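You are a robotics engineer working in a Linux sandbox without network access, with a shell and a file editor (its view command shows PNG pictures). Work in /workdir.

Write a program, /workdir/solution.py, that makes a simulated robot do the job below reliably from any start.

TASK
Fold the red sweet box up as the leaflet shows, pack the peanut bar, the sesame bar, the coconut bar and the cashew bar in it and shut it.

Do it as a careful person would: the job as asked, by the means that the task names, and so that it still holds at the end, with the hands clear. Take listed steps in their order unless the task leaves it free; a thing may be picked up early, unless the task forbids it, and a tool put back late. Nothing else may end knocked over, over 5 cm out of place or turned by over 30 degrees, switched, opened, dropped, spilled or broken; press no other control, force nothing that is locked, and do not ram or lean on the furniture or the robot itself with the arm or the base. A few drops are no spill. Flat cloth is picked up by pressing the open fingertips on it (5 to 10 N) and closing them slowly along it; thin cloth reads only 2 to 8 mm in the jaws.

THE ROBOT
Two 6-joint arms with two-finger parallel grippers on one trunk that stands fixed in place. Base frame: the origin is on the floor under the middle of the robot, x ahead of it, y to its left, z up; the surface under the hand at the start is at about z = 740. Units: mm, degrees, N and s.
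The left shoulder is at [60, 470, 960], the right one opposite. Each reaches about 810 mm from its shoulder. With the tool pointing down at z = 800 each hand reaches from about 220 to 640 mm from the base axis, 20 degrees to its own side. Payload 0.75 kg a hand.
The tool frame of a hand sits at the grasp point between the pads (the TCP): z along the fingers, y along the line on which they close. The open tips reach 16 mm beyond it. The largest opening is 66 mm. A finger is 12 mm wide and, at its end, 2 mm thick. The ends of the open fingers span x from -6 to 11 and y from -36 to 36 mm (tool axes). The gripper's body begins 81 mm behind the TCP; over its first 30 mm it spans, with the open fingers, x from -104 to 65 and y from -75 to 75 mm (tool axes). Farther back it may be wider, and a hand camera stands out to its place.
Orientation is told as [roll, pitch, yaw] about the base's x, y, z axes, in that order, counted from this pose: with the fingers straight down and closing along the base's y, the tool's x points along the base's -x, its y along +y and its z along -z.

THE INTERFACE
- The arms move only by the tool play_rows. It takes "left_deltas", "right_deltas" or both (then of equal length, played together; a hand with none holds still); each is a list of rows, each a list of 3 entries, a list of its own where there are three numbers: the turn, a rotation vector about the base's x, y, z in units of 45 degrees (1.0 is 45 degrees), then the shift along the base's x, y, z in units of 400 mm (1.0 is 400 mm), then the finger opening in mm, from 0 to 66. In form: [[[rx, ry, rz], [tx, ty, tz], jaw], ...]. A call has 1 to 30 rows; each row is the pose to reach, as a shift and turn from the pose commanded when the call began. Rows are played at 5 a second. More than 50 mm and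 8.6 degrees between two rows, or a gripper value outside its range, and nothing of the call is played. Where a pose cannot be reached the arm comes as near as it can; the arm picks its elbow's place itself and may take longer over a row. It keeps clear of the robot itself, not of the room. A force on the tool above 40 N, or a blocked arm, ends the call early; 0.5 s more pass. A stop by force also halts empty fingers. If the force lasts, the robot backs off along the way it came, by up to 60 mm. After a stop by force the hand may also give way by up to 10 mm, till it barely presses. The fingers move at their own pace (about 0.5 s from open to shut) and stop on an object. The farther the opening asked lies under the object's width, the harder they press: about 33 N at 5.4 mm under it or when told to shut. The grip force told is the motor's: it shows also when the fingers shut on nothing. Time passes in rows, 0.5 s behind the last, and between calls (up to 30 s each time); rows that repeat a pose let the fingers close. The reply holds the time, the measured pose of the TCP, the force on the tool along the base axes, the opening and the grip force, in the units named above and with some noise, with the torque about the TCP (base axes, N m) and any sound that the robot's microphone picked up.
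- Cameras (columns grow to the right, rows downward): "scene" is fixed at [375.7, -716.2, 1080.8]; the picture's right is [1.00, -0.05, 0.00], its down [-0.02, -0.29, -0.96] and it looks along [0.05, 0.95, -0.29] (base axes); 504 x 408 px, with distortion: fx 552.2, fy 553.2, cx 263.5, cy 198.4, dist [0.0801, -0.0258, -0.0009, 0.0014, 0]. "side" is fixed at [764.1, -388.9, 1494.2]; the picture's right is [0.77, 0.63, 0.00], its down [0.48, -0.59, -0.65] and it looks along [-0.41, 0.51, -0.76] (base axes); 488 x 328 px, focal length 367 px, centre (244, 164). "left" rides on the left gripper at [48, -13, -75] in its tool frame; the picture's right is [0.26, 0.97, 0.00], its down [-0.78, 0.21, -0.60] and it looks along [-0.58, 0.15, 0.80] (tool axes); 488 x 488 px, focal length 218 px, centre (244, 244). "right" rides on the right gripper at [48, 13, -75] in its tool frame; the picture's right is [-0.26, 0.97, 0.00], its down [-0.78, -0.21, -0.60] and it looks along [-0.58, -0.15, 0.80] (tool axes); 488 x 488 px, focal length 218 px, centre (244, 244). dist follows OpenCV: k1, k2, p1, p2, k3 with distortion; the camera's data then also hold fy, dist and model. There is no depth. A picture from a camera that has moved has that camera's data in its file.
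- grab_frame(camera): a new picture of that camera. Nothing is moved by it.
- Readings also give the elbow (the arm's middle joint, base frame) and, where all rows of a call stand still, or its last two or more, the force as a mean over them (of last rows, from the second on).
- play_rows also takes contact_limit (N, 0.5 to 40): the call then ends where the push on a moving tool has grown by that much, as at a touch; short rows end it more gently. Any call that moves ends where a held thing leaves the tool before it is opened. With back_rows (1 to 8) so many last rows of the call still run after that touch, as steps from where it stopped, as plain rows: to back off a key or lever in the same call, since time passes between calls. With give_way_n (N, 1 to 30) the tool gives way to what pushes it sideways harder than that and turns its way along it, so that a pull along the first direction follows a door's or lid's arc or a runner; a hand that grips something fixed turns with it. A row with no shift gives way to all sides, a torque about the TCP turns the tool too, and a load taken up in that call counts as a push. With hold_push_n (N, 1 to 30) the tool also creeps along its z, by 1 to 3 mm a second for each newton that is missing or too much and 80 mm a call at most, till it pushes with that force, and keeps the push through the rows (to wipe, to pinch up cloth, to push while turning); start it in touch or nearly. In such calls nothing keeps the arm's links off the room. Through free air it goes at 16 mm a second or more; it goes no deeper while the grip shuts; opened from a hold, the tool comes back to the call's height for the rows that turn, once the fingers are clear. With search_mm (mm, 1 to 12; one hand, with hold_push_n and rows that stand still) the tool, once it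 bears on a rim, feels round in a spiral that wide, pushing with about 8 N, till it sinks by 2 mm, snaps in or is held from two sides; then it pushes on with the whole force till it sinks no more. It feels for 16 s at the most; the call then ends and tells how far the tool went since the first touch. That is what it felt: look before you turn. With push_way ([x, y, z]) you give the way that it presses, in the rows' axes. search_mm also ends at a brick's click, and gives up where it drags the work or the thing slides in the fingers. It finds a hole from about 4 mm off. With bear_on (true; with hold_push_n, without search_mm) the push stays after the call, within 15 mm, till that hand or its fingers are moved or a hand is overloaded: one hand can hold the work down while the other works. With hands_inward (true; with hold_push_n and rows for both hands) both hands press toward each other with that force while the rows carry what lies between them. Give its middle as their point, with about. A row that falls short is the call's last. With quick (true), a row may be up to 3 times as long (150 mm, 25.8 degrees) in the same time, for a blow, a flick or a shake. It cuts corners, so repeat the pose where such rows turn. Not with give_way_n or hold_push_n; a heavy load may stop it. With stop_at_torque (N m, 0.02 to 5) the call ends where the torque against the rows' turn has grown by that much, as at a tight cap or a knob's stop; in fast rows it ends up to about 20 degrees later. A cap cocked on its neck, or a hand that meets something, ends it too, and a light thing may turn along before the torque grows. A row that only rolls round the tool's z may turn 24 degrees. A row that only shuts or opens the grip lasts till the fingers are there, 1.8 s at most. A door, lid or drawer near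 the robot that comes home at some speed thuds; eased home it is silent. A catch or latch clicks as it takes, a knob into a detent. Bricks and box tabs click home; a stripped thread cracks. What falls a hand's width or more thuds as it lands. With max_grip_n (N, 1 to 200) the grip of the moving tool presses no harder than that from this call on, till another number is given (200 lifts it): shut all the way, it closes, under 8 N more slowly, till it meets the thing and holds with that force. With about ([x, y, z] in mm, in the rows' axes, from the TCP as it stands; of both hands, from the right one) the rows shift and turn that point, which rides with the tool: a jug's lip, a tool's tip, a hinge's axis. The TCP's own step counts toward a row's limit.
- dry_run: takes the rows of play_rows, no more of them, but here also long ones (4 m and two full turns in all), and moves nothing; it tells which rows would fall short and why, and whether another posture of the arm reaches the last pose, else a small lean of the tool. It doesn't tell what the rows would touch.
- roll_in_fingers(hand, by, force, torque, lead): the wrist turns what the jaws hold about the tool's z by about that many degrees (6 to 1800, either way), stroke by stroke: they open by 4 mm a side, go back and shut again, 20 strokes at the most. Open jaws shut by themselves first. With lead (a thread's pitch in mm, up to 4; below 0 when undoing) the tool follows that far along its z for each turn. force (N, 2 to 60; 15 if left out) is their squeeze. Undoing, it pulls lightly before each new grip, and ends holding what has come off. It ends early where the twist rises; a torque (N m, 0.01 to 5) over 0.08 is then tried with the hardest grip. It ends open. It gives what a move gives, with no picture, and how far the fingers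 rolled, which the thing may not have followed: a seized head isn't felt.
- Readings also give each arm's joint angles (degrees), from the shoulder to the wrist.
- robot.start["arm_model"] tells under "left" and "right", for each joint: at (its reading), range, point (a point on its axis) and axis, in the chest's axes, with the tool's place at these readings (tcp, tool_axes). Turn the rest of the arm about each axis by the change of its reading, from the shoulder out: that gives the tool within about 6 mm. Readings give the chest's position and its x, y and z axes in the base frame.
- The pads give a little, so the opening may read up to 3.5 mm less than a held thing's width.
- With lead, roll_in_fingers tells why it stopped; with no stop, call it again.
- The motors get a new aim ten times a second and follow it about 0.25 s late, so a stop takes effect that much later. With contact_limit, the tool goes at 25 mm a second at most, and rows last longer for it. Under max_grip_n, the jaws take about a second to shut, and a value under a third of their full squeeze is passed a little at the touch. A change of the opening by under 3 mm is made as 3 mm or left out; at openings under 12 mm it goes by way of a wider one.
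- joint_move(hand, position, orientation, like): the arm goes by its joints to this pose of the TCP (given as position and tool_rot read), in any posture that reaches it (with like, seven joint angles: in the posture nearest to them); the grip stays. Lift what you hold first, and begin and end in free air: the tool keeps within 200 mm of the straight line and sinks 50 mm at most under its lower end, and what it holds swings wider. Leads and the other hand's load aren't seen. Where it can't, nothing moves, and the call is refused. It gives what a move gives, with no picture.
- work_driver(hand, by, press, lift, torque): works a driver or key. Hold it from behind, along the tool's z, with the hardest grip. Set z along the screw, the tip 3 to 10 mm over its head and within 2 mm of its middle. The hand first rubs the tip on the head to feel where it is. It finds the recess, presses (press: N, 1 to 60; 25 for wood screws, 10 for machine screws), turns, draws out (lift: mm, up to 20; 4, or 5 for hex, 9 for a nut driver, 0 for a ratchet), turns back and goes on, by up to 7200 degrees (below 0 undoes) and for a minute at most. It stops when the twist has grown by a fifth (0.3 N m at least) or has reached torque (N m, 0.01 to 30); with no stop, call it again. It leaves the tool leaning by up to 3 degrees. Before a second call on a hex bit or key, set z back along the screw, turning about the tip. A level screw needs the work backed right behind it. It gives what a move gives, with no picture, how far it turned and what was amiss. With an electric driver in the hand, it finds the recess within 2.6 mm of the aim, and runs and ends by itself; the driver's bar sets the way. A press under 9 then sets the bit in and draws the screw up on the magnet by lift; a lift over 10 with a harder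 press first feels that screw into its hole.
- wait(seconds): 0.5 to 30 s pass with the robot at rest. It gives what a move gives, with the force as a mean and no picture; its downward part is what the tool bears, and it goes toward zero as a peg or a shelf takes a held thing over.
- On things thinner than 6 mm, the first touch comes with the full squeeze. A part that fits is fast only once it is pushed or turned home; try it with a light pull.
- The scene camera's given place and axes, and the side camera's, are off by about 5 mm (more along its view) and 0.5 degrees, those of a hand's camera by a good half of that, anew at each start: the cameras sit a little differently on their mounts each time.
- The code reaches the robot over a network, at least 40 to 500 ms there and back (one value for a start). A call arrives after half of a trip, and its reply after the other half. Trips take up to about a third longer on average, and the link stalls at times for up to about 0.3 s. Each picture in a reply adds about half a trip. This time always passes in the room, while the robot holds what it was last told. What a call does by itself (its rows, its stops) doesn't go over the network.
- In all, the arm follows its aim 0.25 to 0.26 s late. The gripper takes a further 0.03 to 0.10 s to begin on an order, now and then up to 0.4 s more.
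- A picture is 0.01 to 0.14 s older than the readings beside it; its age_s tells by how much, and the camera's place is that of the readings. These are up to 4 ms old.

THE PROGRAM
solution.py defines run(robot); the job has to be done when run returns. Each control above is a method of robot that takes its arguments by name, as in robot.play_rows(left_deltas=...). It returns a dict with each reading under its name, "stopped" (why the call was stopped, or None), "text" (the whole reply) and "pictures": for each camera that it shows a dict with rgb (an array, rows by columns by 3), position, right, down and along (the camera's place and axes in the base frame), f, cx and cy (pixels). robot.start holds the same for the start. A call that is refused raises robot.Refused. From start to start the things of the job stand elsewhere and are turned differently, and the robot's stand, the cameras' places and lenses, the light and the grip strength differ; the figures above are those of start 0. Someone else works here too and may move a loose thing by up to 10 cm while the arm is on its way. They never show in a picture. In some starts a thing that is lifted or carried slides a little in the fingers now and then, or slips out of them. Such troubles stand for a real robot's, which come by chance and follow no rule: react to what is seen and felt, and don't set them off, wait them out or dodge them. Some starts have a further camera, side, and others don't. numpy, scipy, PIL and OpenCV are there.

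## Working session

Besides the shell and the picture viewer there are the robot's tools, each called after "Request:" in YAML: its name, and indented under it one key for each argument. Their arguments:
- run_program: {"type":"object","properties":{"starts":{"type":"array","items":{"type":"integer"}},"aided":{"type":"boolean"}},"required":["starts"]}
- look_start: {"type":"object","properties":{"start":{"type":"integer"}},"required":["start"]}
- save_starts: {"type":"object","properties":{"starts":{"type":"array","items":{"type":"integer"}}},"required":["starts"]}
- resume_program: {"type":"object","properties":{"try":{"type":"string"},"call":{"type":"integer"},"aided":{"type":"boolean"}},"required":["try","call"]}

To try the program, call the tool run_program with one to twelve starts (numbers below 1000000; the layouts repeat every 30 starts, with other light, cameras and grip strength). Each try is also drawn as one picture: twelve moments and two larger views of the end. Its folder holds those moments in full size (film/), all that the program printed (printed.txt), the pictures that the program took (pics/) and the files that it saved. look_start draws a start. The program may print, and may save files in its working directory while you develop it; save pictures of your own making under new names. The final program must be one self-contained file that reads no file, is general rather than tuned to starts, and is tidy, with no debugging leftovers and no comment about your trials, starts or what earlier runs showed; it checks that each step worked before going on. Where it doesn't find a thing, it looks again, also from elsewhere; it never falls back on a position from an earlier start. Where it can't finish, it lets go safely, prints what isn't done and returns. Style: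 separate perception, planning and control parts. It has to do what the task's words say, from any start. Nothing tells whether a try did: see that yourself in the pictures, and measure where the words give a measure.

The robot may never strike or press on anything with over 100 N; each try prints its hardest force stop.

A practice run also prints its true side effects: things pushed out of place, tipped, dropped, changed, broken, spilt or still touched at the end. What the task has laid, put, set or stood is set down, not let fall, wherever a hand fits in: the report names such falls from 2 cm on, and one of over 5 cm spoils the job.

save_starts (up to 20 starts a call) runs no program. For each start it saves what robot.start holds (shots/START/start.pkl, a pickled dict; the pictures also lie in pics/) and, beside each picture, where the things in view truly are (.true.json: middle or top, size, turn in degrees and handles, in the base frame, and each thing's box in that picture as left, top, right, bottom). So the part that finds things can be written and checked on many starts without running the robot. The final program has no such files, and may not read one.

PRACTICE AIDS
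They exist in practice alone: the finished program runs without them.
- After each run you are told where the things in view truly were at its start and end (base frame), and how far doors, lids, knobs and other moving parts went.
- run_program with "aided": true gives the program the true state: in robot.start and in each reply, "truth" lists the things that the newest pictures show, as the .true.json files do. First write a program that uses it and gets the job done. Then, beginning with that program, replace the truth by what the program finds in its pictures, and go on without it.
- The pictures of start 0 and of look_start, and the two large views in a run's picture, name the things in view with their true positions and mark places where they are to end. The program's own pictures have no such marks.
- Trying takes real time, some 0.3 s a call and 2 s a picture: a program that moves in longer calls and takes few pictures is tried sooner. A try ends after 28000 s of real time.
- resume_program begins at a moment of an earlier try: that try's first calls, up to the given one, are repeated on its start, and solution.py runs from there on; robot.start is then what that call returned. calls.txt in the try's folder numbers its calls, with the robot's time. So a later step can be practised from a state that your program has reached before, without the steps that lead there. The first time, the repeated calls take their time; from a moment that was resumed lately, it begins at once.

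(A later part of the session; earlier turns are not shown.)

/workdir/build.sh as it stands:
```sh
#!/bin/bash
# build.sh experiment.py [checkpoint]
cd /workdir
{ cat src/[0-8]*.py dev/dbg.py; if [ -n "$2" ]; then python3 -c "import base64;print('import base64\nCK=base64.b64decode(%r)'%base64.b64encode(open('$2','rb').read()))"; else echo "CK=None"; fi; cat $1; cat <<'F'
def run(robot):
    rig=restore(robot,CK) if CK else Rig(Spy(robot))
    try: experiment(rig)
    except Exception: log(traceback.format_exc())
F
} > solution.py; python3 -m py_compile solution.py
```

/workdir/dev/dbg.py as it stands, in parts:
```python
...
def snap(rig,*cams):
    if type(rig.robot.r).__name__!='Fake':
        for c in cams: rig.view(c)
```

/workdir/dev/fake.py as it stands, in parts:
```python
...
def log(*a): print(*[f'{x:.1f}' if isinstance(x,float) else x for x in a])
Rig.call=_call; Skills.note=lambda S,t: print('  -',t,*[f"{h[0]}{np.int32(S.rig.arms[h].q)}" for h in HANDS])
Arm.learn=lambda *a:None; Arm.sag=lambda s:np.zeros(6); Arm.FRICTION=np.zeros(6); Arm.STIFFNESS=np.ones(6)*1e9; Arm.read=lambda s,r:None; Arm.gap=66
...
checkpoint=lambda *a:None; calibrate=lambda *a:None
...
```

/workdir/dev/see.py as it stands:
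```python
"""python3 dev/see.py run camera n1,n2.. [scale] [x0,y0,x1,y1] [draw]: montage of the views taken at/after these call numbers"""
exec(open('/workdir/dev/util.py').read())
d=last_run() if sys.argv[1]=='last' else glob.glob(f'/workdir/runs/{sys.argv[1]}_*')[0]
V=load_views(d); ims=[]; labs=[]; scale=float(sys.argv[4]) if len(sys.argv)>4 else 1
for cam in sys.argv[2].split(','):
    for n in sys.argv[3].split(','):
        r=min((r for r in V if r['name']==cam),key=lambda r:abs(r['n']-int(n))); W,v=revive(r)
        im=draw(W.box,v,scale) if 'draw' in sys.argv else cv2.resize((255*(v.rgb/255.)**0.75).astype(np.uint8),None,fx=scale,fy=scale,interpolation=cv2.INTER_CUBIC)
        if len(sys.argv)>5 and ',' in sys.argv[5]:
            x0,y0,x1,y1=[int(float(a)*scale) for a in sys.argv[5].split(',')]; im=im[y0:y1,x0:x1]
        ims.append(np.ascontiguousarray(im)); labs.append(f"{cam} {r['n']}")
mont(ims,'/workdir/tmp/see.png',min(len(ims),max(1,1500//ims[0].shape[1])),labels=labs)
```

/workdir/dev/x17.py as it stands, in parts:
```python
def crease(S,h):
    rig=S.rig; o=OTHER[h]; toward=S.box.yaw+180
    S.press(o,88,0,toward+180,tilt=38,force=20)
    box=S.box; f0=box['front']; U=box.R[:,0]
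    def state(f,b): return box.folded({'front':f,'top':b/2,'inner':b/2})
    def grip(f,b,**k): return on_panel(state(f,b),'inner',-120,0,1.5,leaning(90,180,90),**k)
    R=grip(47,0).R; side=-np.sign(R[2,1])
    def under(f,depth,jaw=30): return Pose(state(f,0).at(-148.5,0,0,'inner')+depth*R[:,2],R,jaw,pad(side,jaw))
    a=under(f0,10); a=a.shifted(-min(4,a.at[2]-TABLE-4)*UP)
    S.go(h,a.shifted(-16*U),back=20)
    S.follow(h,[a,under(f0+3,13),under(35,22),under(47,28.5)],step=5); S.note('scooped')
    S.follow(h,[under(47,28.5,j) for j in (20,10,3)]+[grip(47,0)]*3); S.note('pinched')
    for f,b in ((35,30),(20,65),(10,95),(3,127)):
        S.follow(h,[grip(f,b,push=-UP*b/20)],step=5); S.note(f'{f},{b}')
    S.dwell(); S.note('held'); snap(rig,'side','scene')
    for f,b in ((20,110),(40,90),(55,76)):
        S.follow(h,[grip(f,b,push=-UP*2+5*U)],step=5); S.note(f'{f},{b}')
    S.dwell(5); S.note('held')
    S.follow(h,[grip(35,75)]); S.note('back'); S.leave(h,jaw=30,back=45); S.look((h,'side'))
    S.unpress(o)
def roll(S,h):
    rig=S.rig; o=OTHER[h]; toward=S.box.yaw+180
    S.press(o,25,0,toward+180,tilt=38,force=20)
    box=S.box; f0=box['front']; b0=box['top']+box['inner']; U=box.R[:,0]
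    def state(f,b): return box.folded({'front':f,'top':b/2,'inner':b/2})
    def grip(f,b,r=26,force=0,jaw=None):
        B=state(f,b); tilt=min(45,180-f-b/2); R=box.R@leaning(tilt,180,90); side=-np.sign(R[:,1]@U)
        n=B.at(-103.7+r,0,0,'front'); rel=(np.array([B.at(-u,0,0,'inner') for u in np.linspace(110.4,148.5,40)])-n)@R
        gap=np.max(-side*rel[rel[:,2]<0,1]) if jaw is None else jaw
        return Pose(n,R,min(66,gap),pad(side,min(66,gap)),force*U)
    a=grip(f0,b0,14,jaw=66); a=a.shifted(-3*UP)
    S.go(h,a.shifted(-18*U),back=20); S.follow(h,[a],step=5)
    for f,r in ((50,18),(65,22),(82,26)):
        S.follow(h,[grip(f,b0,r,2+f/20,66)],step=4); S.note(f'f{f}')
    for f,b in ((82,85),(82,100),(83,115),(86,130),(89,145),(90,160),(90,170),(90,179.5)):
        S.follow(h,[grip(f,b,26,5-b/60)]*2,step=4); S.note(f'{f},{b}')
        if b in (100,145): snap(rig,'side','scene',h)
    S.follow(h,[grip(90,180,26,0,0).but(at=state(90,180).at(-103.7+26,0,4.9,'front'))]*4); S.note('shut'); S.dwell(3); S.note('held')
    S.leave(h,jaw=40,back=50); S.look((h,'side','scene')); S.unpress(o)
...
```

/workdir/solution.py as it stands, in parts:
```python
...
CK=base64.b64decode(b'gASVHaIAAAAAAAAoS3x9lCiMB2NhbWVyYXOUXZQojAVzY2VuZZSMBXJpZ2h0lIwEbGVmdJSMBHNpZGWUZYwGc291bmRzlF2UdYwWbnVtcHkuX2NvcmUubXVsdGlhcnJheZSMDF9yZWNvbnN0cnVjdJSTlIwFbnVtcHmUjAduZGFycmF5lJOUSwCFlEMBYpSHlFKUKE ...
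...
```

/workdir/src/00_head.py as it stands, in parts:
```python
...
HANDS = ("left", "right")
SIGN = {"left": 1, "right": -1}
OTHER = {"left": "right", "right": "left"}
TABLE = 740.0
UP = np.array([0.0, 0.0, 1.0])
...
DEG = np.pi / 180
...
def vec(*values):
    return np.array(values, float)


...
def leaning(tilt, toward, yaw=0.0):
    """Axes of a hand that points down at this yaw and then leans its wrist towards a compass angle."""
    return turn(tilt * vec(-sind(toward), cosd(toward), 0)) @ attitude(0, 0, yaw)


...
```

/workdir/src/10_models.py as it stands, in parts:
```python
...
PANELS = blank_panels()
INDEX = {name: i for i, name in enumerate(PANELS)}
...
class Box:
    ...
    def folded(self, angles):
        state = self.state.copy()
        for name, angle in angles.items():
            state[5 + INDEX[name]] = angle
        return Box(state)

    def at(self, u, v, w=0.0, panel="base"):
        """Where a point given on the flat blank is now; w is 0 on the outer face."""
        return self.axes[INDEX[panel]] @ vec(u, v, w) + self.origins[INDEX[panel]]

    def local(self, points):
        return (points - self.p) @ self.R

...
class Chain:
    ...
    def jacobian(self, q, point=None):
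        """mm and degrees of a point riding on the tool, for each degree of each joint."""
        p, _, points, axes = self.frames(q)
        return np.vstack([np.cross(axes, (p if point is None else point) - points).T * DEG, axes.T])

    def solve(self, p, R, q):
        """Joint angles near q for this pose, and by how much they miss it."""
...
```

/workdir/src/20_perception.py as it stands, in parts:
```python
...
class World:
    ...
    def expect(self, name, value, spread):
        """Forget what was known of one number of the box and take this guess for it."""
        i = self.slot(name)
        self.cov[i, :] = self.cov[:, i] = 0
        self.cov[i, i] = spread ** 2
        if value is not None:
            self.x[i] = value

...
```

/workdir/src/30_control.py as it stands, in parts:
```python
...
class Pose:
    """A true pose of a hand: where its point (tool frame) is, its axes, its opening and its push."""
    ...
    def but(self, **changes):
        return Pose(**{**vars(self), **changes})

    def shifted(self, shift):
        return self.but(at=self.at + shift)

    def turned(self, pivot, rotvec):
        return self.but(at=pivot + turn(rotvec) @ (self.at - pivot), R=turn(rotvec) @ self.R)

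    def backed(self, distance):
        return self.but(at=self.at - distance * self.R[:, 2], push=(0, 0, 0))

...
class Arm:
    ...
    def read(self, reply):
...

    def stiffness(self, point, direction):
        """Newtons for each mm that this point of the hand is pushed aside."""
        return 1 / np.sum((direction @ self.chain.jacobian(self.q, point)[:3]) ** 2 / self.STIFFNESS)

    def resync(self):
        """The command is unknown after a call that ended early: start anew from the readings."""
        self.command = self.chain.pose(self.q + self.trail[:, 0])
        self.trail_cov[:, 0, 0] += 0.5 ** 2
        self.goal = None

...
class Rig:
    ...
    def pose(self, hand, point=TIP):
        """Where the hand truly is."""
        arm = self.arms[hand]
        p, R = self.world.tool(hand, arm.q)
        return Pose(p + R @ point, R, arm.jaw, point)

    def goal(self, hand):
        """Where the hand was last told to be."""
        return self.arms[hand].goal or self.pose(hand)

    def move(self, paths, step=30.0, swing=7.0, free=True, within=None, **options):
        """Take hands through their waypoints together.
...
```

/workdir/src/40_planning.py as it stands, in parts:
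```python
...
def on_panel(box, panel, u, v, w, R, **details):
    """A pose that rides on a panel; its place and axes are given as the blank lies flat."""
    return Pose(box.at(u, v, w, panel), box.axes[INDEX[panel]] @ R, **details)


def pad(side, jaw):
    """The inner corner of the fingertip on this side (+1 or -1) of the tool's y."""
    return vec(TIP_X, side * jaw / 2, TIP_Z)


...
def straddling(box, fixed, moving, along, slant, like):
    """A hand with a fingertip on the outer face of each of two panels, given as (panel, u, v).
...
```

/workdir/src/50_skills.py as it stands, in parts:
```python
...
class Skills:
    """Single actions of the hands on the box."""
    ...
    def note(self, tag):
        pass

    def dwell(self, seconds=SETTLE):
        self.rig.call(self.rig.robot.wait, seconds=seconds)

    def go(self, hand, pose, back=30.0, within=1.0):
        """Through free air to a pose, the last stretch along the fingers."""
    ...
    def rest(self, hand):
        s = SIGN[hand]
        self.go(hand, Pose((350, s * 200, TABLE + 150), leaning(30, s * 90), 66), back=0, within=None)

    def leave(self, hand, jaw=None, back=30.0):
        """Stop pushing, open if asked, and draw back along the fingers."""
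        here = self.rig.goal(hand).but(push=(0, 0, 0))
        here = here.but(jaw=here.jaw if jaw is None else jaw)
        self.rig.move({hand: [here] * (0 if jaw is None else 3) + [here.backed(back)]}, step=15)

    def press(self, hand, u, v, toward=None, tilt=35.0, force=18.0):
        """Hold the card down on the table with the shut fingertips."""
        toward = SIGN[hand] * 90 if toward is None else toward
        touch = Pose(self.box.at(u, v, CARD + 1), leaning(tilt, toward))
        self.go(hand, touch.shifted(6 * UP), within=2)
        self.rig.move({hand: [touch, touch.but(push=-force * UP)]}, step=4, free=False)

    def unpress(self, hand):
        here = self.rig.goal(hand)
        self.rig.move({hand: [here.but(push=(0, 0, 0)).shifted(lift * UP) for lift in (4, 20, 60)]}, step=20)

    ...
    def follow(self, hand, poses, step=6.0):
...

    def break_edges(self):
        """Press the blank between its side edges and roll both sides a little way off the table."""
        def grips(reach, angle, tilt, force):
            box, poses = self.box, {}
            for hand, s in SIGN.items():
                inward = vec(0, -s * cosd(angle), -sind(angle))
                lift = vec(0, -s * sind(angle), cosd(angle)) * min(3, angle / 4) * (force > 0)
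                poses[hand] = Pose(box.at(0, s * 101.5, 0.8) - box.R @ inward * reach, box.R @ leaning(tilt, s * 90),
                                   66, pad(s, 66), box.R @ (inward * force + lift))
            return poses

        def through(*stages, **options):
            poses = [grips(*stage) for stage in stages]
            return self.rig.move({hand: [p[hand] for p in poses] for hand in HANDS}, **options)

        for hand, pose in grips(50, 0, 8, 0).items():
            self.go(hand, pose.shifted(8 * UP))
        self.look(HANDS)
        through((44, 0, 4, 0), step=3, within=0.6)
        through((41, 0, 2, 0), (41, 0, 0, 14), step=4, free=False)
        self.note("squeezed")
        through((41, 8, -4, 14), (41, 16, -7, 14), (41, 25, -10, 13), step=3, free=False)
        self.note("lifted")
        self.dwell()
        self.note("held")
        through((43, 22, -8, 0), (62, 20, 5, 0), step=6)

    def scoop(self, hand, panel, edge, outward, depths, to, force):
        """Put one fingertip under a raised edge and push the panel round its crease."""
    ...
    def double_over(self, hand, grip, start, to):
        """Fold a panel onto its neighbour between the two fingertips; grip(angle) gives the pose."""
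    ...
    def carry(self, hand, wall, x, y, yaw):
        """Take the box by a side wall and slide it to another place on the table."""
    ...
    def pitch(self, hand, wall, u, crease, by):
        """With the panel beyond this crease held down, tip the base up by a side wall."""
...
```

```bash
cd /workdir && sed -i "s/'inner',-120,0,1.5,leaning(90,180,90),\*\*k)/'inner',-120,0,1.5,turn((0,0,np.interp(f+b,(60,110),(0,12))*0))@leaning(90,180,90),**k)/; s/((20,110),(40,90),(55,76))/((20,105),(40,83),(50,73))/; s/grip(35,75)/grip(32,74)/" dev/x17.py && python3 dev/fake.py dev/x17.py 392 38 -81 2>&1 | cut -c1-150 | tail -28
```

```text
  - 3,127 l[ 54  66  44 -17 105  63] r[38 46 88 57 39 -5]
  - held l[ 54  66  44 -17 105  63] r[38 46 88 57 39 -5]
   ? call 20  left {'limit': 0}
  - 20,105 l[ 53  60  51 -15  99  64] r[38 46 88 57 39 -5]
  - 40,83 l[ 53  58  50 -14 100  63] r[38 46 88 57 39 -5]
  - 50,73 l[ 53  59  47 -14 102  63] r[38 46 88 57 39 -5]
  - held l[ 53  59  47 -14 102  63] r[38 46 88 57 39 -5]
  - back l[50 44 75 -8 74 62] r[38 46 88 57 39 -5]
  - f50 l[ 36  32 113  92  29 -37] r[44 51 78 52 39  5]
  - f65 l[ 37  32 112  92  29 -36] r[44 51 78 52 39  5]
  - f82 l[ 38  33 111  92  28 -35] r[44 51 78 52 39  5]
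  - 82,85 l[ 37  33 112  93  29 -37] r[44 51 78 52 39  5]
  - 82,100 l[ 37  34 112  94  29 -39] r[44 51 78 52 39  5]
  - 83,115 l[ 38  33 110  80  25 -24] r[44 51 78 52 39  5]
  - 86,130 l[ 41  33 104  45  25  12] r[44 51 78 52 39  5]
  - 89,145 l[44 35 96 19 33 38] r[44 51 78 52 39  5]
   ? call 40  left {'hand': -6}
  - 90,160 l[46 38 90  8 43 50] r[44 51 78 52 39  5]
   ? call 41  left {'hand': -12}
  - 90,170 l[47 40 86  3 49 54] r[44 51 78 52 39  5]
   ? call 42  left {'hand': -18}
  - 90,179.5 l[48 42 81  0 55 57] r[44 51 78 52 39  5]
   ? call 43  left {'hand': -18}
  - shut l[48 42 81  0 55 57] r[44 51 78 52 39  5]
  - held l[48 42 81  0 55 57] r[44 51 78 52 39  5]
   ? call 45  left {'hand': -18}
   ? call 46  right {'hand': -19}
calls 46 rows 318 cpu 1
```

```bash
cd /workdir && sed -i "s/S.press(o,25,0,toward+180,tilt=38,force=20)/S.press(o,50,0,toward+180,tilt=38,force=20)/" dev/x17.py && python3 dev/fake.py dev/x17.py 392 38 -81 2>&1 | grep -E "\?|calls"; ./build.sh dev/x17.py runs/025_start2/turned.ck
```

```text
   ? call 18  left {'limit': -2}
   ? call 20  left {'limit': 0}
calls 46 rows 317 cpu 1
```

Request:
resume_program:
  try: "025_start2"
  call: 124
  aided: true

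```text
start 2: the program ran to its end; ended at 480 s after 85 calls; force stops 0; side effects: sweet box inner is still touched; picture: runs/027_start2/film.png
truly, at the start (base frame, mm): red sweet box middle [380.0, -21.0, 741.0], turned -91.0 degrees; peanut bar middle [338.0, 253.0, 748.0], turned -105.0 degrees; red sweet box inside top [381.0, -21.0, 743.0], turned -91.0 degrees; sesame bar middle [489.0, 209.0, 748.0], turned 85.0 degrees; coconut bar middle [281.0, -263.0, 748.0], turned 62.0 degrees; cashew bar middle [376.0, -287.0, 748.0], turned 52.0 degrees; red sweet box right side middle [377.0, -144.0, 741.0], turned to 0.0 degrees (shut 90.0, open 0.0); red sweet box right back ear middle [459.0, -145.0, 741.0], turned to 0.0 degrees (shut 90.0, open 0.0); red sweet box right front ear middle [292.0, -141.0, 741.0], turned to -0.0 degrees (shut 90.0, open 0.0); red sweet box back wall middle [463.0, -24.0, 741.0], turned to -0.0 degrees (shut 90.0, open 0.0); red sweet box right lid wing middle [541.0, -138.0, 741.0], turned to 0.0 degrees (shut 90.0, open 0.0); red sweet box front wall middle [296.0, -19.0, 741.0], turned to -0.0 degrees (shut 90.0, open 0.0); red sweet box wall top middle [273.0, -19.0, 741.0], turned to -0.0 degrees (shut 90.0, open 0.0); red sweet box inner wall middle [249.0, -18.0, 741.0], turned to 0.0 degrees (shut 90.0, open 0.0); red sweet box lid middle [541.0, -26.0, 741.0], turned to -0.0 degrees (shut 90.0, open 0.0); red sweet box left front ear middle [298.0, 103.0, 741.0], turned to -0.0 degrees (shut 90.0, open 0.0)
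truly, at the end (base frame, mm): red sweet box middle [394.0, 29.0, 742.0], turned -173.0 degrees; peanut bar middle [338.0, 253.0, 748.0], turned -105.0 degrees; red sweet box inside top [394.0, 27.0, 743.0], turned -173.0 degrees; sesame bar middle [492.0, 210.0, 748.0], turned 89.0 degrees; coconut bar middle [281.0, -263.0, 748.0], turned 62.0 degrees; cashew bar middle [376.0, -287.0, 748.0], turned 52.0 degrees; red sweet box inner wall middle [384.0, 114.0, 799.0], turned to 6.4 degrees (shut 90.0, open 0.0); red sweet box wall top middle [383.0, 117.0, 776.0], turned to 44.5 degrees (shut 90.0, open 0.0); red sweet box front wall middle [385.0, 104.0, 757.0], turned to 49.4 degrees (shut 90.0, open 0.0); red sweet box back wall middle [404.0, -54.0, 742.0], turned to -0.0 degrees (shut 90.0, open 0.0); red sweet box left back ear middle [486.0, -20.0, 768.0], turned to 89.0 degrees (shut 90.0, open 0.0); red sweet box left front ear middle [469.0, 98.0, 769.0], turned to 89.7 degrees (shut 90.0, open 0.0); red sweet box right front ear middle [307.0, 79.0, 767.0], turned to 88.8 degrees (shut 90.0, open 0.0); red sweet box right back ear middle [319.0, -41.0, 766.0], turned to 87.2 degrees (shut 90.0, open 0.0); red sweet box lid middle [413.0, -131.0, 742.0], turned to 0.0 degrees (shut 90.0, open 0.0); red sweet box left side middle [501.0, 42.0, 761.0], turned to 72.6 degrees (shut 90.0, open 0.0)
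truly, parts that move: red sweet box right side turns from 90 (shut) to 0 (open) degrees: 0 at the start, 0 to 79.4 on the way, 78.2 at the end; red sweet box right back ear turns from 90 (shut) to 0 (open) degrees: 0 at the start, 0 to 87.4 on the way, 87.2 at the end; red sweet box right front ear turns from 90 (shut) to 0 (open) degrees: -0 at the start, -0 to 89.3 on the way, 88.8 at the end; red sweet box back wall turns from 90 (shut) to 0 (open) degrees: -0 at the start, -0.2 to 9 on the way, -0 at the end; red sweet box right lid wing turns from 90 (shut) to 0 (open) degrees: 0 at the start, 0 to 0 on the way, 0 at the end; red sweet box front wall turns from 90 (shut) to 0 (open) degrees: -0 at the start, -0 to 81.3 on the way, 49.4 at the end; red sweet box wall top turns from 90 (shut) to 0 (open) degrees: -0 at the start, -0 to 105.7 on the way, 44.5 at the end; red sweet box inner wall turns from 90 (shut) to 0 (open) degrees: 0 at the start, 0 to 21.9 on the way, 6.4 at the end
```

```bash
cd /workdir && d=$(ls -d runs/*|tail -1); cut -c1-260 $d/out.txt | sed -E 's/ (lbe|rbe):[0-9.]+//g'; rm -f tmp/*.png; python3 dev/see.py last side 163,191 2.5 150,70,400,260
```

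```text
127 look ('left', 'right', 'side') 686 [391.5  37.8 -80.6] front:1.1 lfe:90.2 rfe:89.3 box[396  37 742] y-81
137 tipped  r[   0.7 -103.8   64.3] e[ 0.8  2.1 -1.7] f[17 -7  2] g2 front:32.0 ls:72.7 lfe:89.8 rs:79.4 rfe:88.9 box[395  46 775] y-81 TILT32
144 look ('left', 'right', 'side') 389 [392.2  39.1 -83.3] front:15.7 top:1.2 ls:72.7 lfe:89.7 rs:78.2 rfe:88.8 box[395  38 742] y-83
CHECKPOINT pitched 144
153 scooped  l[-105.7   -0.5   42.3] e[-2.9 -0.5 -0.2] f[-1  0 -8] g30 front:21.8 top:2.3 inner:1.7 back:8.9 lfe:89.7 rfe:88.8 box[395  37 751] y-83 TILT9
154 pinched  l[-99.3  -1.1  43.7] e[ 2.5 -1.1  0.2] f[4 2 0] g4 front:20.6 top:5.3 inner:4.8 back:9.0 lfe:89.7 rfe:88.8 box[395  37 751] y-83 TILT9
155 35,30  l[-101.1   -1.6   40.1] e[ 3.5 -1.6  1.2] f[-3 -6  2] g5 front:25.7 top:12.4 inner:12.4 back:5.9 lfe:89.7 rfe:88.8 box[395  37 748] y-83 TILT6
156 20,65  l[-101.5   -0.9   29.3] e[ 4.6 -0.9 -1.1] f[-5 -6  3] g3 front:28.7 top:27.6 inner:21.9 back:0.7 lfe:89.7 rfe:88.8 box[395  38 742] y-83 TILT1
157 10,95  l[-102.1   -0.7   20.9] e[ 2.1 -0.7 -2.7] f[-11 -10   6] g3 front:17.0 top:64.0 inner:21.6 lfe:89.7 rfe:88.8 box[395  38 741] y-83
   ? call 158  left {'limit': -2}
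158 3,127  l[-100.    -0.2   13.5] e[ 0.1 -0.2 -3.7] f[-16  -9   8] g3 front:6.2 top:103.1 inner:19.1 lfe:89.7 rfe:88.8 box[395  38 741] y-83
159 held  l[-99.7  -0.1  13.4] e[ 0.4 -0.1 -3.7] f[-11  -6   7] g2 front:6.2 top:105.6 inner:17.1 lfe:89.7 rfe:88.8 box[395  38 741] y-83
162 20,105  l[-94.5  -0.1  28.3] e[ 3.3 -0.1 -1.5] f[15  7 -1] g2 front:28.2 top:87.6 inner:9.5 lfe:89.7 rfe:88.8 box[395  38 741] y-83
163 40,83  l[-89.3  -0.2  39.3] e[ 0.5 -0.2 -3.3] f[2 2 0] g2 front:38.9 top:75.8 inner:7.7 back:1.7 lfe:89.7 rfe:88.8 box[395  38 743] y-83 TILT2
164 50,73  l[-82.1  -0.2  46. ] e[ 2.1 -0.2 -1.8] f[-23 -10   4] g2 front:51.5 top:64.4 inner:5.9 back:2.0 lfe:89.7 rfe:88.8 box[395  38 744] y-83 TILT2
165 held  l[-81.7   0.   46.1] e[ 2.5  0.  -1.6] f[-17  -7   4] g2 front:53.1 top:63.0 inner:5.9 back:1.7 lfe:89.7 rfe:88.8 box[395  38 743] y-83 TILT2
166 back  l[-92.5  -0.2  37. ] e[ 4.7 -0.2 -1.7] f[12  6  0] g2 front:38.1 top:61.0 inner:5.9 back:0.9 lfe:89.7 rfe:88.8 box[395  38 743] y-83 TILT1
169 look ('left', 'side') 303 [389.5  36.4 -82.6] front:27.6 top:61.0 inner:5.9 lfe:89.7 rfe:88.8 box[395  38 741] y-83
CHECKPOINT creased 170
180 f50  l[-79.9  -0.3  16.2] e[-1.3 -0.3 -2. ] f[-2  1 -9] g66 front:44.4 top:61.0 inner:5.9 ls:72.7 lfe:89.7 rfe:88.8 box[395  37 741] y-83
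181 f65  l[-77.5   0.7  14.7] e[-5.5  0.7 -3.5] f[-13  -6   4] g66 front:46.2 top:61.0 inner:5.9 ls:72.7 lfe:89.7 rfe:88.8 box[395  37 742] y-83
182 f82  l[-73.8   1.7  11.2] e[-7.6  1.7 -5. ] f[-14  -4   5] g66 front:46.2 top:61.0 inner:5.9 ls:72.7 lfe:89.7 rfe:88.8 box[395  37 742] y-83
183 82,85  l[-70.1   2.4  12.7] e[-3.9  2.4 -3.6] f[-2  0  1] g57 front:42.3 top:61.0 inner:5.9 back:2.5 ls:72.7 lfe:89.7 rfe:88.8 box[395  37 744] y-83 TILT2
184 82,100  l[-69.3   2.6  13. ] e[-3.1  2.6 -3.2] f[-2  2  2] g44 front:40.8 top:61.0 inner:5.9 back:3.2 ls:72.7 lfe:89.7 rfe:88.8 box[395  37 745] y-83 TILT3
188 83,115  l[-69.6   2.   11.9] e[-3.6  2.  -4.4] f[ -4   1 -10] g38 front:40.4 top:61.0 inner:5.9 back:3.0 ls:72.6 lfe:89.7 rfe:88.8 box[395  37 745] y-83 TILT3
189 86,130  l[-69.8   2.4  12.4] e[-4.6  2.4 -4.1] f[-14  -8   3] g31 front:50.8 top:58.7 inner:5.9 back:3.1 ls:72.6 lfe:89.7 rfe:88.8 box[395  37 745] y-83 TILT3
190 89,145  l[-68.9   3.1  14.4] e[-4.6  3.1 -2.1] f[-13  -7   1] g25 front:60.3 top:48.8 inner:5.8 back:3.5 ls:72.6 lfe:89.7 rfe:88.8 box[395  37 745] y-83 TILT3
  !call 194 stopped stopped in row 3 (left hand): the held thing left the tool; the commanded pose is now the measured one ['stopped in row 3 (left hand): the held thing left the tool; the commanded pose is now the measured one']
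196 90,160  l[-68.2   3.8  16.2] e[-4.1  3.8 -0.4] f[ 0  5 -8] g18 front:62.6 top:42.3 inner:5.5 back:4.3 ls:72.6 lfe:89.7 rfe:88.8 box[396  33 746] y-84 TILT4
  !call 197 stopped stopped in row 2 (left hand): the held thing left the tool; the commanded pose is now the measured one ['stopped in row 2 (left hand): the held thing left the tool; the commanded pose is now the measured one']
199 90,170  l[-69.1   4.1  14. ] e[-5.   4.1 -2.6] f[-13  -5   1] g13 front:65.3 top:39.3 inner:4.5 back:3.6 ls:72.6 lfe:89.7 rfe:88.8 box[397  32 745] y-84 TILT4
  !call 200 stopped stopped in row 2 (left hand): the held thing left the tool; the commanded pose is now the measured one ['stopped in row 2 (left hand): the held thing left the tool; the commanded pose is now the measured one']
202 90,179.5  l[-67.4   3.   14. ] e[-3.3  3.  -2.6] f[-13  -5   2] g9 front:72.4 top:34.1 inner:3.3 back:2.8 ls:72.6 lfe:89.7 rfe:88.8 box[396  31 744] y-83 TILT3
203 shut  l[-59.6   2.   14.6] e[-0.4  2.  -2. ] f[-8 -4  2] g3 front:81.0 top:20.0 inner:0.8 back:2.4 ls:72.6 lfe:89.7 rfe:88.8 box[396  31 744] y-83 TILT2
204 held  l[-59.6   1.7  14.4] e[-0.4  1.7 -2.2] f[-7 -4  0] g3 front:81.3 top:19.7 inner:0.9 back:2.3 ls:72.6 lfe:89.7 rfe:88.8 box[395  31 744] y-83 TILT2
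208 look ('left', 'side', 'scene') 459 [391.6  30.3 -82.9] front:51.5 top:44.2 inner:6.3 ls:72.6 lfe:89.7 rfe:88.8 box[395  31 741] y-83
CHECKPOINT rolled 209
```

```bash
cd /workdir && python3 - <<'E'
p='src/50_skills.py'; s=open(p).read()
s=s.replace('''    def break_edges(self):''','''    def drive(self, hand, poses, way, force, most=16.0):
        """Follow poses against a crease, pushing the harder along way the more the hand lags."""
        rig, last = self.rig, poses[-1]
        for _ in range(4):
            self.follow(hand, [p.but(push=p.push + way * force) for p in poses], step=4)
            lag = (last.at - rig.pose(hand, last.point).at) @ way
            force, poses = np.clip(force + lag * rig.arms[hand].stiffness(last.at, way), 0, most), [last]
            if abs(lag) < 1.5:
                break
        return force

    def break_edges(self):''')
open(p,'w').write(s)
E
cat > dev/x18.py <<'E'
def roll(S,h):
    rig=S.rig; o=OTHER[h]; toward=S.box.yaw+180
    S.press(o,48,0,toward+180,tilt=38,force=22)
    box=S.box; f0=box['front']; b0=box['top']+box['inner']; U=box.R[:,0]; r=19
    def state(f,b):
        top=np.interp(b,(b0,105,150,180),(box['top'],92,98,90)); return box.folded({'front':f,'top':top,'inner':b-top})
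    def grip(f,b): return straddling(state(f,b),('inner',-110.4-r,0),('front',-103.7+r,0),box.R[:,1],90,vec(0,1,0)).but(push=-4*UP)
    g=grip(90,b0); side=np.sign(g.point[1])
    def under(f,r): return Pose(state(f,b0).at(-103.7+r,0,0,'front'),box.R@leaning(47,180,90) if 0 else g.turned(g.at,box.R[:,1]*5).R,62,pad(side,62))
    a=under(f0,12).shifted(-3*UP)
    S.go(h,a.shifted(-18*U),back=20); S.follow(h,[a],step=5); F=3
    for f,rr in ((45,17),(60,r),(75,r),(88,r)):
        F=S.drive(h,[under(f,rr).but(push=-(f-45)/10*UP)],U,F+1); S.note(f'f{f} F{F:.1f}')
    for f,b in ((88,b0),(89,85),(90,100),(90,115),(90,130),(90,145),(90,160),(90,170),(90,179.5)):
        F=S.drive(h,[grip(f,b)]*2,U,F); S.note(f'{f},{b:.0f} F{F:.1f}')
        if b in (100,145): snap(rig,'side','scene',h)
    g=rig.goal(h); S.follow(h,[g.but(jaw=0)]*4); S.note('shut'); S.dwell(3); S.note('held')
    S.leave(h,jaw=40,back=50); S.look((h,'side','scene')); S.unpress(o)
def experiment(rig):
    S=Skills(rig); h='left'; o='right'
    if CK is None:
        for n in PANELS:
            if 'side' in n or 'ear' in n: rig.world.expect(n,75 if 'side' in n else 90,1)
        S.look((),{'front':28,'top':61,'inner':6})
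    roll(S,'left'); checkpoint(rig,'rolled')
E
sed -i "s/^Rig.call=_call;/Arm.stiffness=lambda *a:0.4; Rig.call=_call;/" dev/fake.py
python3 dev/fake.py dev/x18.py 392 38 -81 2>&1 | cut -c1-150 | tail -28;  ./build.sh dev/x18.py runs/027_start2/creased.ck
```

```text
  - f75 F6.0 l[ 36  32 113  96  30 -40] r[42 49 82 54 39  1]
  - f88 F7.0 l[ 37  32 112  95  30 -39] r[42 49 82 54 39  1]
  - 88,67 F7.0 l[ 34  35 116 109  38 -56] r[42 49 82 54 39  1]
  - 89,85 F7.0 l[ 37  32 112  87  27 -31] r[42 49 82 54 39  1]
  - 90,100 F7.0 l[ 40  32 106  55  25   1] r[42 49 82 54 39  1]
  - 90,115 F7.0 l[ 43  33 101  31  29  26] r[42 49 82 54 39  1]
   ? call 13  left {'stand': -51, 'table': -236, 'limit': -6, 'q4': 10}
Traceback (most recent call last):
  File "/workdir/dev/fake.py", line 27, in <module>
    exec(open(sys.argv[1]).read()); t=time.time(); experiment(rig); print('calls',rig.robot.n,'rows',F.rows,'cpu %.0f'%(time.time()-t))
                                                   ~~~~~~~~~~^^^^^
  File "<string>", line 25, in experiment
  File "<string>", line 15, in roll
  File "/workdir/src/50_skills.py", line 69, in drive
    self.follow(hand, [p.but(push=p.push + way * force) for p in poses], step=4)
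    ~~~~~~~~~~~^^^^^^^^^^^^^^^^^^^^^^^^^^^^^^^^^^^^^^^^^^^^^^^^^^^^^^^^^^^^^^^^^
  File "/workdir/src/50_skills.py", line 58, in follow
    if self.rig.move({hand: poses}, step=step, swing=5, free=False):
       ~~~~~~~~~~~~~^^^^^^^^^^^^^^^^^^^^^^^^^^^^^^^^^^^^^^^^^^^^^^^
  File "/workdir/src/30_control.py", line 122, in move
    done = self._play(self._interpolate(paths, step, swing), free, options)
  File "<string>", line 77, in _checked_play
  File "/workdir/src/30_control.py", line 180, in _play
    commands[hand], wanted[hand] = self._commands(hand, poses, free)
                                   ~~~~~~~~~~~~~~^^^^^^^^^^^^^^^^^^^
  File "/workdir/src/30_control.py", line 154, in _commands
    raise Trouble(f"the {hand} hand cannot reach {np.round(pose.at)}")
Trouble: the left hand cannot reach [382. 100. 764.]
```

Request:
resume_program:
  try: "027_start2"
  call: 170
  aided: true

```text
start 2: the program ran to its end; ended at 467 s after 34 calls; force stops 0; side effects: sweet box is still touched; sweet box front is still touched; sweet box inner is still touched; picture: runs/028_start2/film.png
truly, at the start (base frame, mm): red sweet box middle [380.0, -21.0, 741.0], turned -91.0 degrees; peanut bar middle [338.0, 253.0, 748.0], turned -105.0 degrees; red sweet box inside top [381.0, -21.0, 743.0], turned -91.0 degrees; sesame bar middle [489.0, 209.0, 748.0], turned 85.0 degrees; coconut bar middle [281.0, -263.0, 748.0], turned 62.0 degrees; cashew bar middle [376.0, -287.0, 748.0], turned 52.0 degrees; red sweet box right side middle [377.0, -144.0, 741.0], turned to 0.0 degrees (shut 90.0, open 0.0); red sweet box right back ear middle [459.0, -145.0, 741.0], turned to 0.0 degrees (shut 90.0, open 0.0); red sweet box right front ear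 middle [292.0, -141.0, 741.0], turned to -0.0 degrees (shut 90.0, open 0.0); red sweet box back wall middle [463.0, -24.0, 741.0], turned to -0.0 degrees (shut 90.0, open 0.0); red sweet box right lid wing middle [541.0, -138.0, 741.0], turned to 0.0 degrees (shut 90.0, open 0.0); red sweet box front wall middle [296.0, -19.0, 741.0], turned to -0.0 degrees (shut 90.0, open 0.0); red sweet box wall top middle [273.0, -19.0, 741.0], turned to -0.0 degrees (shut 90.0, open 0.0); red sweet box inner wall middle [249.0, -18.0, 741.0], turned to 0.0 degrees (shut 90.0, open 0.0); red sweet box lid middle [541.0, -26.0, 741.0], turned to -0.0 degrees (shut 90.0, open 0.0); red sweet box left front ear middle [298.0, 103.0, 741.0], turned to -0.0 degrees (shut 90.0, open 0.0)
truly, at the end (base frame, mm): red sweet box middle [396.0, 35.0, 741.0], turned -173.0 degrees; peanut bar middle [338.0, 253.0, 748.0], turned -105.0 degrees; red sweet box inside top [396.0, 33.0, 743.0], turned -173.0 degrees; sesame bar middle [492.0, 210.0, 748.0], turned 89.0 degrees; coconut bar middle [281.0, -263.0, 748.0], turned 62.0 degrees; cashew bar middle [376.0, -287.0, 748.0], turned 52.0 degrees; red sweet box inner wall middle [390.0, 83.0, 781.0], turned to 18.6 degrees (shut 90.0, open 0.0); red sweet box wall top middle [387.0, 106.0, 782.0], turned to 91.8 degrees (shut 90.0, open 0.0); red sweet box front wall middle [387.0, 104.0, 761.0], turned to 72.2 degrees (shut 90.0, open 0.0); red sweet box back wall middle [406.0, -47.0, 742.0], turned to 0.1 degrees (shut 90.0, open 0.0); red sweet box left back ear middle [480.0, -14.0, 761.0], turned to 89.0 degrees (shut 90.0, open 0.0); red sweet box right back ear middle [326.0, -34.0, 761.0], turned to 87.2 degrees (shut 90.0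, open 0.0); red sweet box left front ear middle [468.0, 92.0, 761.0], turned to 117.5 degrees (shut 90.0, open 0.0); red sweet box lid middle [416.0, -125.0, 742.0], turned to -0.0 degrees (shut 90.0, open 0.0); red sweet box left side middle [496.0, 48.0, 762.0], turned to 91.5 degrees (shut 90.0, open 0.0); red sweet box right side middle [296.0, 23.0, 762.0], turned to 91.1 degrees (shut 90.0, open 0.0)
truly, parts that move: red sweet box right side turns from 90 (shut) to 0 (open) degrees: 0 at the start, 0 to 91.1 on the way, 91.1 at the end; red sweet box right back ear turns from 90 (shut) to 0 (open) degrees: 0 at the start, 0 to 87.4 on the way, 87.2 at the end; red sweet box right front ear turns from 90 (shut) to 0 (open) degrees: -0 at the start, -0 to 116.1 on the way, 110.8 at the end; red sweet box back wall turns from 90 (shut) to 0 (open) degrees: -0 at the start, -0.2 to 9 on the way, 0.1 at the end; red sweet box right lid wing turns from 90 (shut) to 0 (open) degrees: 0 at the start, 0 to 0 on the way, 0 at the end; red sweet box front wall turns from 90 (shut) to 0 (open) degrees: -0 at the start, -0 to 88.6 on the way, 72.2 at the end; red sweet box wall top turns from 90 (shut) to 0 (open) degrees: -0 at the start, -0 to 105.7 on the way, 91.8 at the end; red sweet box inner wall turns from 90 (shut) to 0 (open) degrees: 0 at the start, 0 to 21.9 on the way, 18.6 at the end
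```

```bash
cd /workdir && cat > o.sh <<'E'
#!/bin/bash
d=$(ls -d /workdir/runs/*|tail -1); sed -E "s/ \['stopped in row.*//; s/; the commanded pose is now the measured one//; s/ (${1:-zzz}):[-0-9.]+//g" $d/out.txt | cut -c1-230
E
chmod +x o.sh; ./o.sh 'lbe|rbe'
```

```text
182 f45 F4.7  l[-81.8  -3.   16.3] e[-1.1 -3.  -1.2] f[ -3   1 -10] g63 front:41.5 top:61.0 inner:5.9 ls:72.7 lfe:89.7 rfe:88.8 box[394  37 741] y-83
186 f60 F11.5  l[-75.   -3.   19.8] e[-0.1 -3.  -0.1] f[-9  3 -4] g64 front:58.1 top:61.0 inner:5.9 ls:72.7 lfe:89.7 rfe:88.8 box[395  37 741] y-83
187 f75 F11.6  l[-68.4  -2.7  23.5] e[ 1.4 -2.7  1. ] f[-11   0  -4] g64 front:78.8 top:60.2 inner:5.9 ls:72.7 lfe:92.4 rfe:88.8 box[395  37 742] y-83
188 f88 F12.8  l[-65.2  -2.9  23. ] e[-0.3 -2.9 -0.6] f[-16  -4   6] g63 front:88.6 top:55.6 inner:5.9 ls:73.1 lfe:105.0 rfe:99.3 box[395  37 741] y-83
192 88,67 F16.0  l[-68.8  -2.2  20.9] e[-3.9 -2.2 -2.6] f[-16   0  10] g50 front:59.1 top:84.6 inner:14.1 ls:77.1 lfe:92.8 rfe:88.7 box[395  36 741] y-83
193 89,85 F16.0  l[-64.6  -2.   22.4] e[-0.1 -2.  -1.1] f[-14   0  -5] g49 front:68.8 top:86.1 inner:15.0 ls:81.0 lfe:108.9 rfe:104.1 box[395  36 741] y-83
197 90,100 F7.9  l[-61.7  -1.9  22.4] e[ 2.4 -1.9 -1.2] f[-12  -3   9] g47 front:73.1 top:92.3 inner:15.0 ls:89.5 lfe:117.8 rfe:111.6 box[396  35 741] y-83
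204 90,115 F0.3  l[-61.1  -1.3  22.3] e[ 3.  -1.3 -1.3] f[ 0 -1  3] g45 front:72.2 top:91.8 inner:18.6 ls:91.5 rs:91.1 rfe:110.8 box[396  35 741] y-83
   ? call 205  left {'stand': -52, 'table': -236, 'limit': -7, 'q4': 7}
Traceback (most recent call last):
  File "solution.py", line 1150, in run
    try: experiment(rig)
         ~~~~~~~~~~^^^^^
  File "solution.py", line 1147, in experiment
    roll(S,'left'); checkpoint(rig,'rolled')
    ~~~~^^^^^^^^^^
  File "solution.py", line 1137, in roll
    F=S.drive(h,[grip(f,b)]*2,U,F); S.note(f'{f},{b:.0f} F{F:.1f}')
  File "solution.py", line 941, in drive
    self.follow(hand, [p.but(push=p.push + way * force) for p in poses], step=4)
    ~~~~~~~~~~~^^^^^^^^^^^^^^^^^^^^^^^^^^^^^^^^^^^^^^^^^^^^^^^^^^^^^^^^^^^^^^^^^
  File "solution.py", line 930, in follow
    if self.rig.move({hand: poses}, step=step, swing=5, free=False):
       ~~~~~~~~~~~~~^^^^^^^^^^^^^^^^^^^^^^^^^^^^^^^^^^^^^^^^^^^^^^^
  File "solution.py", line 678, in move
    done = self._play(self._interpolate(paths, step, swing), free, options)
  File "solution.py", line 1104, in _checked_play
    return _play(rig,rows,free,options)
  File "solution.py", line 736, in _play
    commands[hand], wanted[hand] = self._commands(hand, poses, free)
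                                   ~~~~~~~~~~~~~~^^^^^^^^^^^^^^^^^^^
  File "solution.py", line 710, in _commands
    raise Trouble(f"the {hand} hand cannot reach {np.round(pose.at)}")
<run_path>.Trouble: the left hand cannot reach [381.  99. 764.]
```

```bash
cd /workdir && python3 - <<'E'
p='src/50_skills.py'; s=open(p).read()
a=s.index('    def drive('); b=s.index('    def break_edges')
s=s[:a]+'''    def drive(self, hand, poses, ways, force, most=15.0):
        """Follow poses against creases; where the hand lags along these ways, add to the force it is given."""
        rig, last, ways = self.rig, poses[-1], np.atleast_2d(ways)
        for _ in range(4):
            self.follow(hand, [p.but(push=p.push + force) for p in poses], step=4)
            lag = ways @ (last.at - rig.pose(hand, last.point).at)
            force, poses = force + 0.9 * np.linalg.solve(ways @ rig.arms[hand].give(last.at) @ ways.T, lag) @ ways, [last]
            force = force * min(1, most / (np.linalg.norm(force) + 1e-6))
            if np.linalg.norm(lag) < 2:
                break
        return force

'''+s[b:]
open(p,'w').write(s)
p='src/30_control.py'; s=open(p).read()
a=s.index('    def stiffness('); b=s.index('    def resync')
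s=s[:a]+'''    def give(self, point):
        """The mm by which this point of the hand yields to a newton, as a matrix."""
        J = self.chain.jacobian(self.q, point)[:3]
        return J / self.STIFFNESS @ J.T

'''+s[b:]
open(p,'w').write(s)
E
sed -i "s/Arm.stiffness=lambda \*a:0.4;/Arm.give=lambda *a:2*np.eye(3);/" dev/fake.py
cat > dev/x19.py <<'E'
def sides(S,to=134):
    rig=S.rig
    S.break_edges(); S.look(HANDS+('side',),{'left side':14,'right side':14})
    for h,s in SIGN.items():
        S.rest(h); S.press(OTHER[h],0,-s*10,tilt=30)
        S.scoop(h,h+' side',(0,s*142.7),S.box.R@vec(0,s,0),((14,45,80),(6,7,11)),to,6)
        S.look((h,'side'),{h+' side':82}); S.unpress(OTHER[h])
def ears(S):
    rig=S.rig
    for h,s in SIGN.items():
        S.rest(h); S.press(OTHER[h],0,-s*45)
        for e,n,to in ((-1,' front ear',114),(1,' back ear',130)):
            box=S.box; box=box.folded({h+' side':box[h+' side']+4}); down=-s*box.axes[INDEX[h+' side']][:,1]
            def grip(a):
                B=box.folded({h+n:max(a,80)}); f=(h+' side',e*(59.2-32),s*124); m=(h+n,e*(59.2+32),s*124)
                return straddling(B,f,m,down,5 if e<0 else 20,box.R[:,1]).but(at=box.folded({h+n:a}).at(*m[1:],0,m[0]))
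            S.double_over(h,grip,0,to)
            rig.move({h:[grip(a) for a in (90,70,50)]},step=12,free=False); S.leave(h,back=40)
            S.look((h,'side'),{h+n:to*.6})
        S.unpress(OTHER[h])
def crease(S,h):
    rig=S.rig; o=OTHER[h]; toward=S.box.yaw+180
    S.press(o,88,0,toward+180,tilt=38,force=20)
    box=S.box; f0=box['front']; U=box.R[:,0]
    def state(f,b): i=min(b/2,20); return box.folded({'front':f,'top':b-i,'inner':i})
    def grip(f,b,**k): return on_panel(state(f,b),'inner',-120,0,1.5,leaning(90,180,90),**k)
    R=grip(47,0).R; side=-np.sign(R[2,1])
    def under(f,depth,jaw=30): return Pose(state(f,0).at(-148.5,0,0,'inner')+depth*R[:,2],R,jaw,pad(side,jaw))
    a=under(f0,10); a=a.shifted(-min(4,a.at[2]-TABLE-4)*UP)
    S.go(h,a.shifted(-16*U),back=20)
    S.follow(h,[a,under(f0+3,13),under(35,22),under(47,28.5)],step=5)
    S.follow(h,[under(47,28.5,j) for j in (20,10,3)]+[grip(47,0)]*3); S.note('pinched')
    S.follow(h,[grip(f,b,push=-UP*b/30) for f,b in ((35,30),(22,65),(14,95),(6,122))],step=5)
    S.dwell(); S.note('held')
    S.follow(h,[grip(f,b,push=-UP*2+5*U) for f,b in ((20,103),(45,75))],step=5)
    S.dwell(4); S.note('held')
    S.follow(h,[grip(28,68)]); S.leave(h,jaw=30,back=45); S.look((h,'side'),{'front':24,'top':61,'inner':6})
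    S.unpress(o)
def front_up(S,h):
    rig=S.rig; o=OTHER[h]; toward=S.box.yaw+180
    S.press(o,48,0,toward+180,tilt=38,force=22)
    box=S.box; U=box.R[:,0]; R=box.R@leaning(45,180,90); side=-np.sign(R[:,1]@U)
    def under(f,r): return Pose(box.folded({'front':f}).at(-103.7+r,0,0,'front'),R,66,pad(side,66),-UP*max(0,f-45)/12)
    a=under(box['front'],10).shifted(-3*UP)
    S.go(h,a.shifted(-18*U),back=20); S.follow(h,[a],step=5); F=3*U
    for f in (45,60,75,89):
        F=S.drive(h,[under(f,12)],U,F+U); S.note(f'f{f} F{F@U:.1f}')
    S.dwell(); S.note('held'); rig.move({h:[under(70,12),under(45,12).shifted(-5*U)]},step=8,free=False); S.leave(h,back=40)
    S.look((h,'side'),{'front':53})
def roll(S,h,r=20):
    rig=S.rig; box=S.box; f0=box['front']; b0=box['top']+box['inner']; U=box.R[:,0]
    def state(f,b):
        top=np.interp(b,(b0,105,150,180),(box['top'],90,96,90)); return box.folded({'front':f,'top':top,'inner':b-top})
    def grip(f,b,clear=0):
        B=state(f,b); F=B.at(-110.4-r,0,0,'inner'); S_=state(max(f,80),max(b,115))
        d=box.local(S_.at(-110.4-r,0,0,'inner'))-box.local(S_.at(-103.7+r,0,0,'front'))
        R=box.R@leaning(np.arctan2(d[2],d[0])/DEG,180,90); jaw=np.linalg.norm(d)+clear
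        return Pose(F,R,jaw,pad(np.sign(R[:,1]@U),jaw))
    g=grip(f0,b0,14); S.go(h,g.backed(5),back=25); S.follow(h,[g],step=4); F=np.zeros(3)
    for f,b,c in ((62,78,14),(70,90,12),(76,102,9),(80,115,5)):
        F=S.drive(h,[grip(f,b,c)],[U,UP],F+1.2*state(f,b).axes[INDEX['inner']][:,2]); S.note(f'{f},{b} F{F@box.R}')
    snap(rig,'side','scene',h); F=(F@U)*U
    for f,b in ((82,118),(86,130),(89,145),(90,160),(90,170),(90,179.5)):
        F=S.drive(h,[grip(f,b).but(push=-5*UP)]*2,U,F+U,12); S.note(f'{f},{b} F{F@U:.1f}')
        if b==145: snap(rig,'side','scene',h)
    g=rig.goal(h); S.follow(h,[g.but(jaw=0)]*4); S.note('shut'); S.dwell(3); S.note('held')
    S.leave(h,jaw=40,back=50); S.look((h,'side','scene')); S.unpress(OTHER[h])
def experiment(rig):
    S=Skills(rig); h='left'; o='right'
    S.unpress('left'); S.look(HANDS)
    sides(S); checkpoint(rig,'sides'); ears(S); checkpoint(rig,'ears')
    S.rest('left'); S.carry('right','right',391,45,-80); S.rest('right'); S.look(HANDS+('side',)); checkpoint(rig,'turned')
    S.press(h,-88,0,S.box.yaw+180); S.pitch(o,o,25,'front',33); S.look(HANDS+('side',),{'front':16})
    crease(S,h); checkpoint(rig,'creased')
    front_up(S,h); checkpoint(rig,'frontup')
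    roll(S,h); checkpoint(rig,'rolled')
E
python3 dev/fake.py dev/x19.py 378 -21 -1 2>&1 | cut -c1-150 | grep -v "^  - " | tail -28
```

```text
   ? call 6  left {'hand': -2} right {'hand': -2}
   ? call 121  left {'front': 0}
calls 122 rows 1005 cpu 4
```

```bash
cd /workdir && ./build.sh dev/x19.py runs/007_start2/held.ck
```

```text
(no output)
```

Request:
resume_program:
  try: "007_start2"
  call: 14
  aided: true

```text
start 2: the program ran to its end; ended at 173 s after 66 calls; force stops 1, the hardest at 40 N; side effects: sweet box is still touched; sweet box left front ear is still touched; picture: runs/029_start2/film.png
truly, at the start (base frame, mm): red sweet box middle [380.0, -21.0, 741.0], turned -91.0 degrees; peanut bar middle [338.0, 253.0, 748.0], turned -105.0 degrees; red sweet box inside top [381.0, -21.0, 743.0], turned -91.0 degrees; sesame bar middle [489.0, 209.0, 748.0], turned 85.0 degrees; coconut bar middle [281.0, -263.0, 748.0], turned 62.0 degrees; cashew bar middle [376.0, -287.0, 748.0], turned 52.0 degrees; red sweet box right side middle [377.0, -144.0, 741.0], turned to 0.0 degrees (shut 90.0, open 0.0); red sweet box right back ear middle [459.0, -145.0, 741.0], turned to 0.0 degrees (shut 90.0, open 0.0); red sweet box right front ear middle [292.0, -141.0, 741.0], turned to -0.0 degrees (shut 90.0, open 0.0); red sweet box back wall middle [463.0, -24.0, 741.0], turned to -0.0 degrees (shut 90.0, open 0.0); red sweet box right lid wing middle [541.0, -138.0, 741.0], turned to 0.0 degrees (shut 90.0, open 0.0); red sweet box front wall middle [296.0, -19.0, 741.0], turned to -0.0 degrees (shut 90.0, open 0.0); red sweet box wall top middle [273.0, -19.0, 741.0], turned to -0.0 degrees (shut 90.0, open 0.0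); red sweet box inner wall middle [249.0, -18.0, 741.0], turned to 0.0 degrees (shut 90.0, open 0.0); red sweet box lid middle [541.0, -26.0, 741.0], turned to -0.0 degrees (shut 90.0, open 0.0); red sweet box left front ear middle [298.0, 103.0, 741.0], turned to -0.0 degrees (shut 90.0, open 0.0)
truly, at the end (base frame, mm): red sweet box middle [381.0, -25.0, 743.0], turned -91.0 degrees; peanut bar middle [338.0, 253.0, 748.0], turned -105.0 degrees; red sweet box inside top [383.0, -25.0, 744.0], turned -91.0 degrees; sesame bar middle [489.0, 209.0, 748.0], turned 85.0 degrees; coconut bar middle [281.0, -263.0, 748.0], turned 62.0 degrees; cashew bar middle [376.0, -287.0, 748.0], turned 52.0 degrees; red sweet box left front ear middle [300.0, 64.0, 761.0], turned to 18.7 degrees (shut 90.0, open 0.0); red sweet box right side middle [380.0, -130.0, 763.0], turned to 80.4 degrees (shut 90.0, open 0.0); red sweet box left side middle [383.0, 71.0, 762.0], turned to 105.5 degrees (shut 90.0, open 0.0); red sweet box right back ear middle [462.0, -132.0, 761.0], turned to -0.7 degrees (shut 90.0, open 0.0); red sweet box back wall middle [465.0, -26.0, 741.0], turned to 1.0 degrees (shut 90.0, open 0.0); red sweet box right front ear middle [295.0, -129.0, 764.0], turned to -0.7 degrees (shut 90.0, open 0.0); red sweet box front wall middle [298.0, -24.0, 743.0], turned to -3.8 degrees (shut 90.0, open 0.0); red sweet box wall top middle [274.0, -23.0, 742.0], turned to 1.9 degrees (shut 90.0, open 0.0); red sweet box inner wall middle [251.0, -23.0, 742.0], turned to 1.6 degrees (shut 90.0, open 0.0); red sweet box left back ear middle [466.0, 70.0, 761.0], turned to -0.6 degrees (shut 90.0, open 0.0)
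truly, parts that move: red sweet box right side turns from 90 (shut) to 0 (open) degrees: 0 at the start, 0 to 140.7 on the way, 80.4 at the end; red sweet box right back ear turns from 90 (shut) to 0 (open) degrees: 0 at the start, -13.4 to 0 on the way, -0.7 at the end; red sweet box right front ear turns from 90 (shut) to 0 (open) degrees: -0 at the start, -13.4 to -0 on the way, -0.7 at the end; red sweet box back wall turns from 90 (shut) to 0 (open) degrees: -0 at the start, -0 to 1.4 on the way, 1 at the end; red sweet box right lid wing turns from 90 (shut) to 0 (open) degrees: 0 at the start, 0 to 0 on the way, 0 at the end; red sweet box front wall turns from 90 (shut) to 0 (open) degrees: -0 at the start, -5.4 to -0 on the way, -3.8 at the end; red sweet box wall top turns from 90 (shut) to 0 (open) degrees: -0 at the start, -0 to 2.5 on the way, 1.9 at the end; red sweet box inner wall turns from 90 (shut) to 0 (open) degrees: 0 at the start, 0 to 1.6 on the way, 1.6 at the end
```

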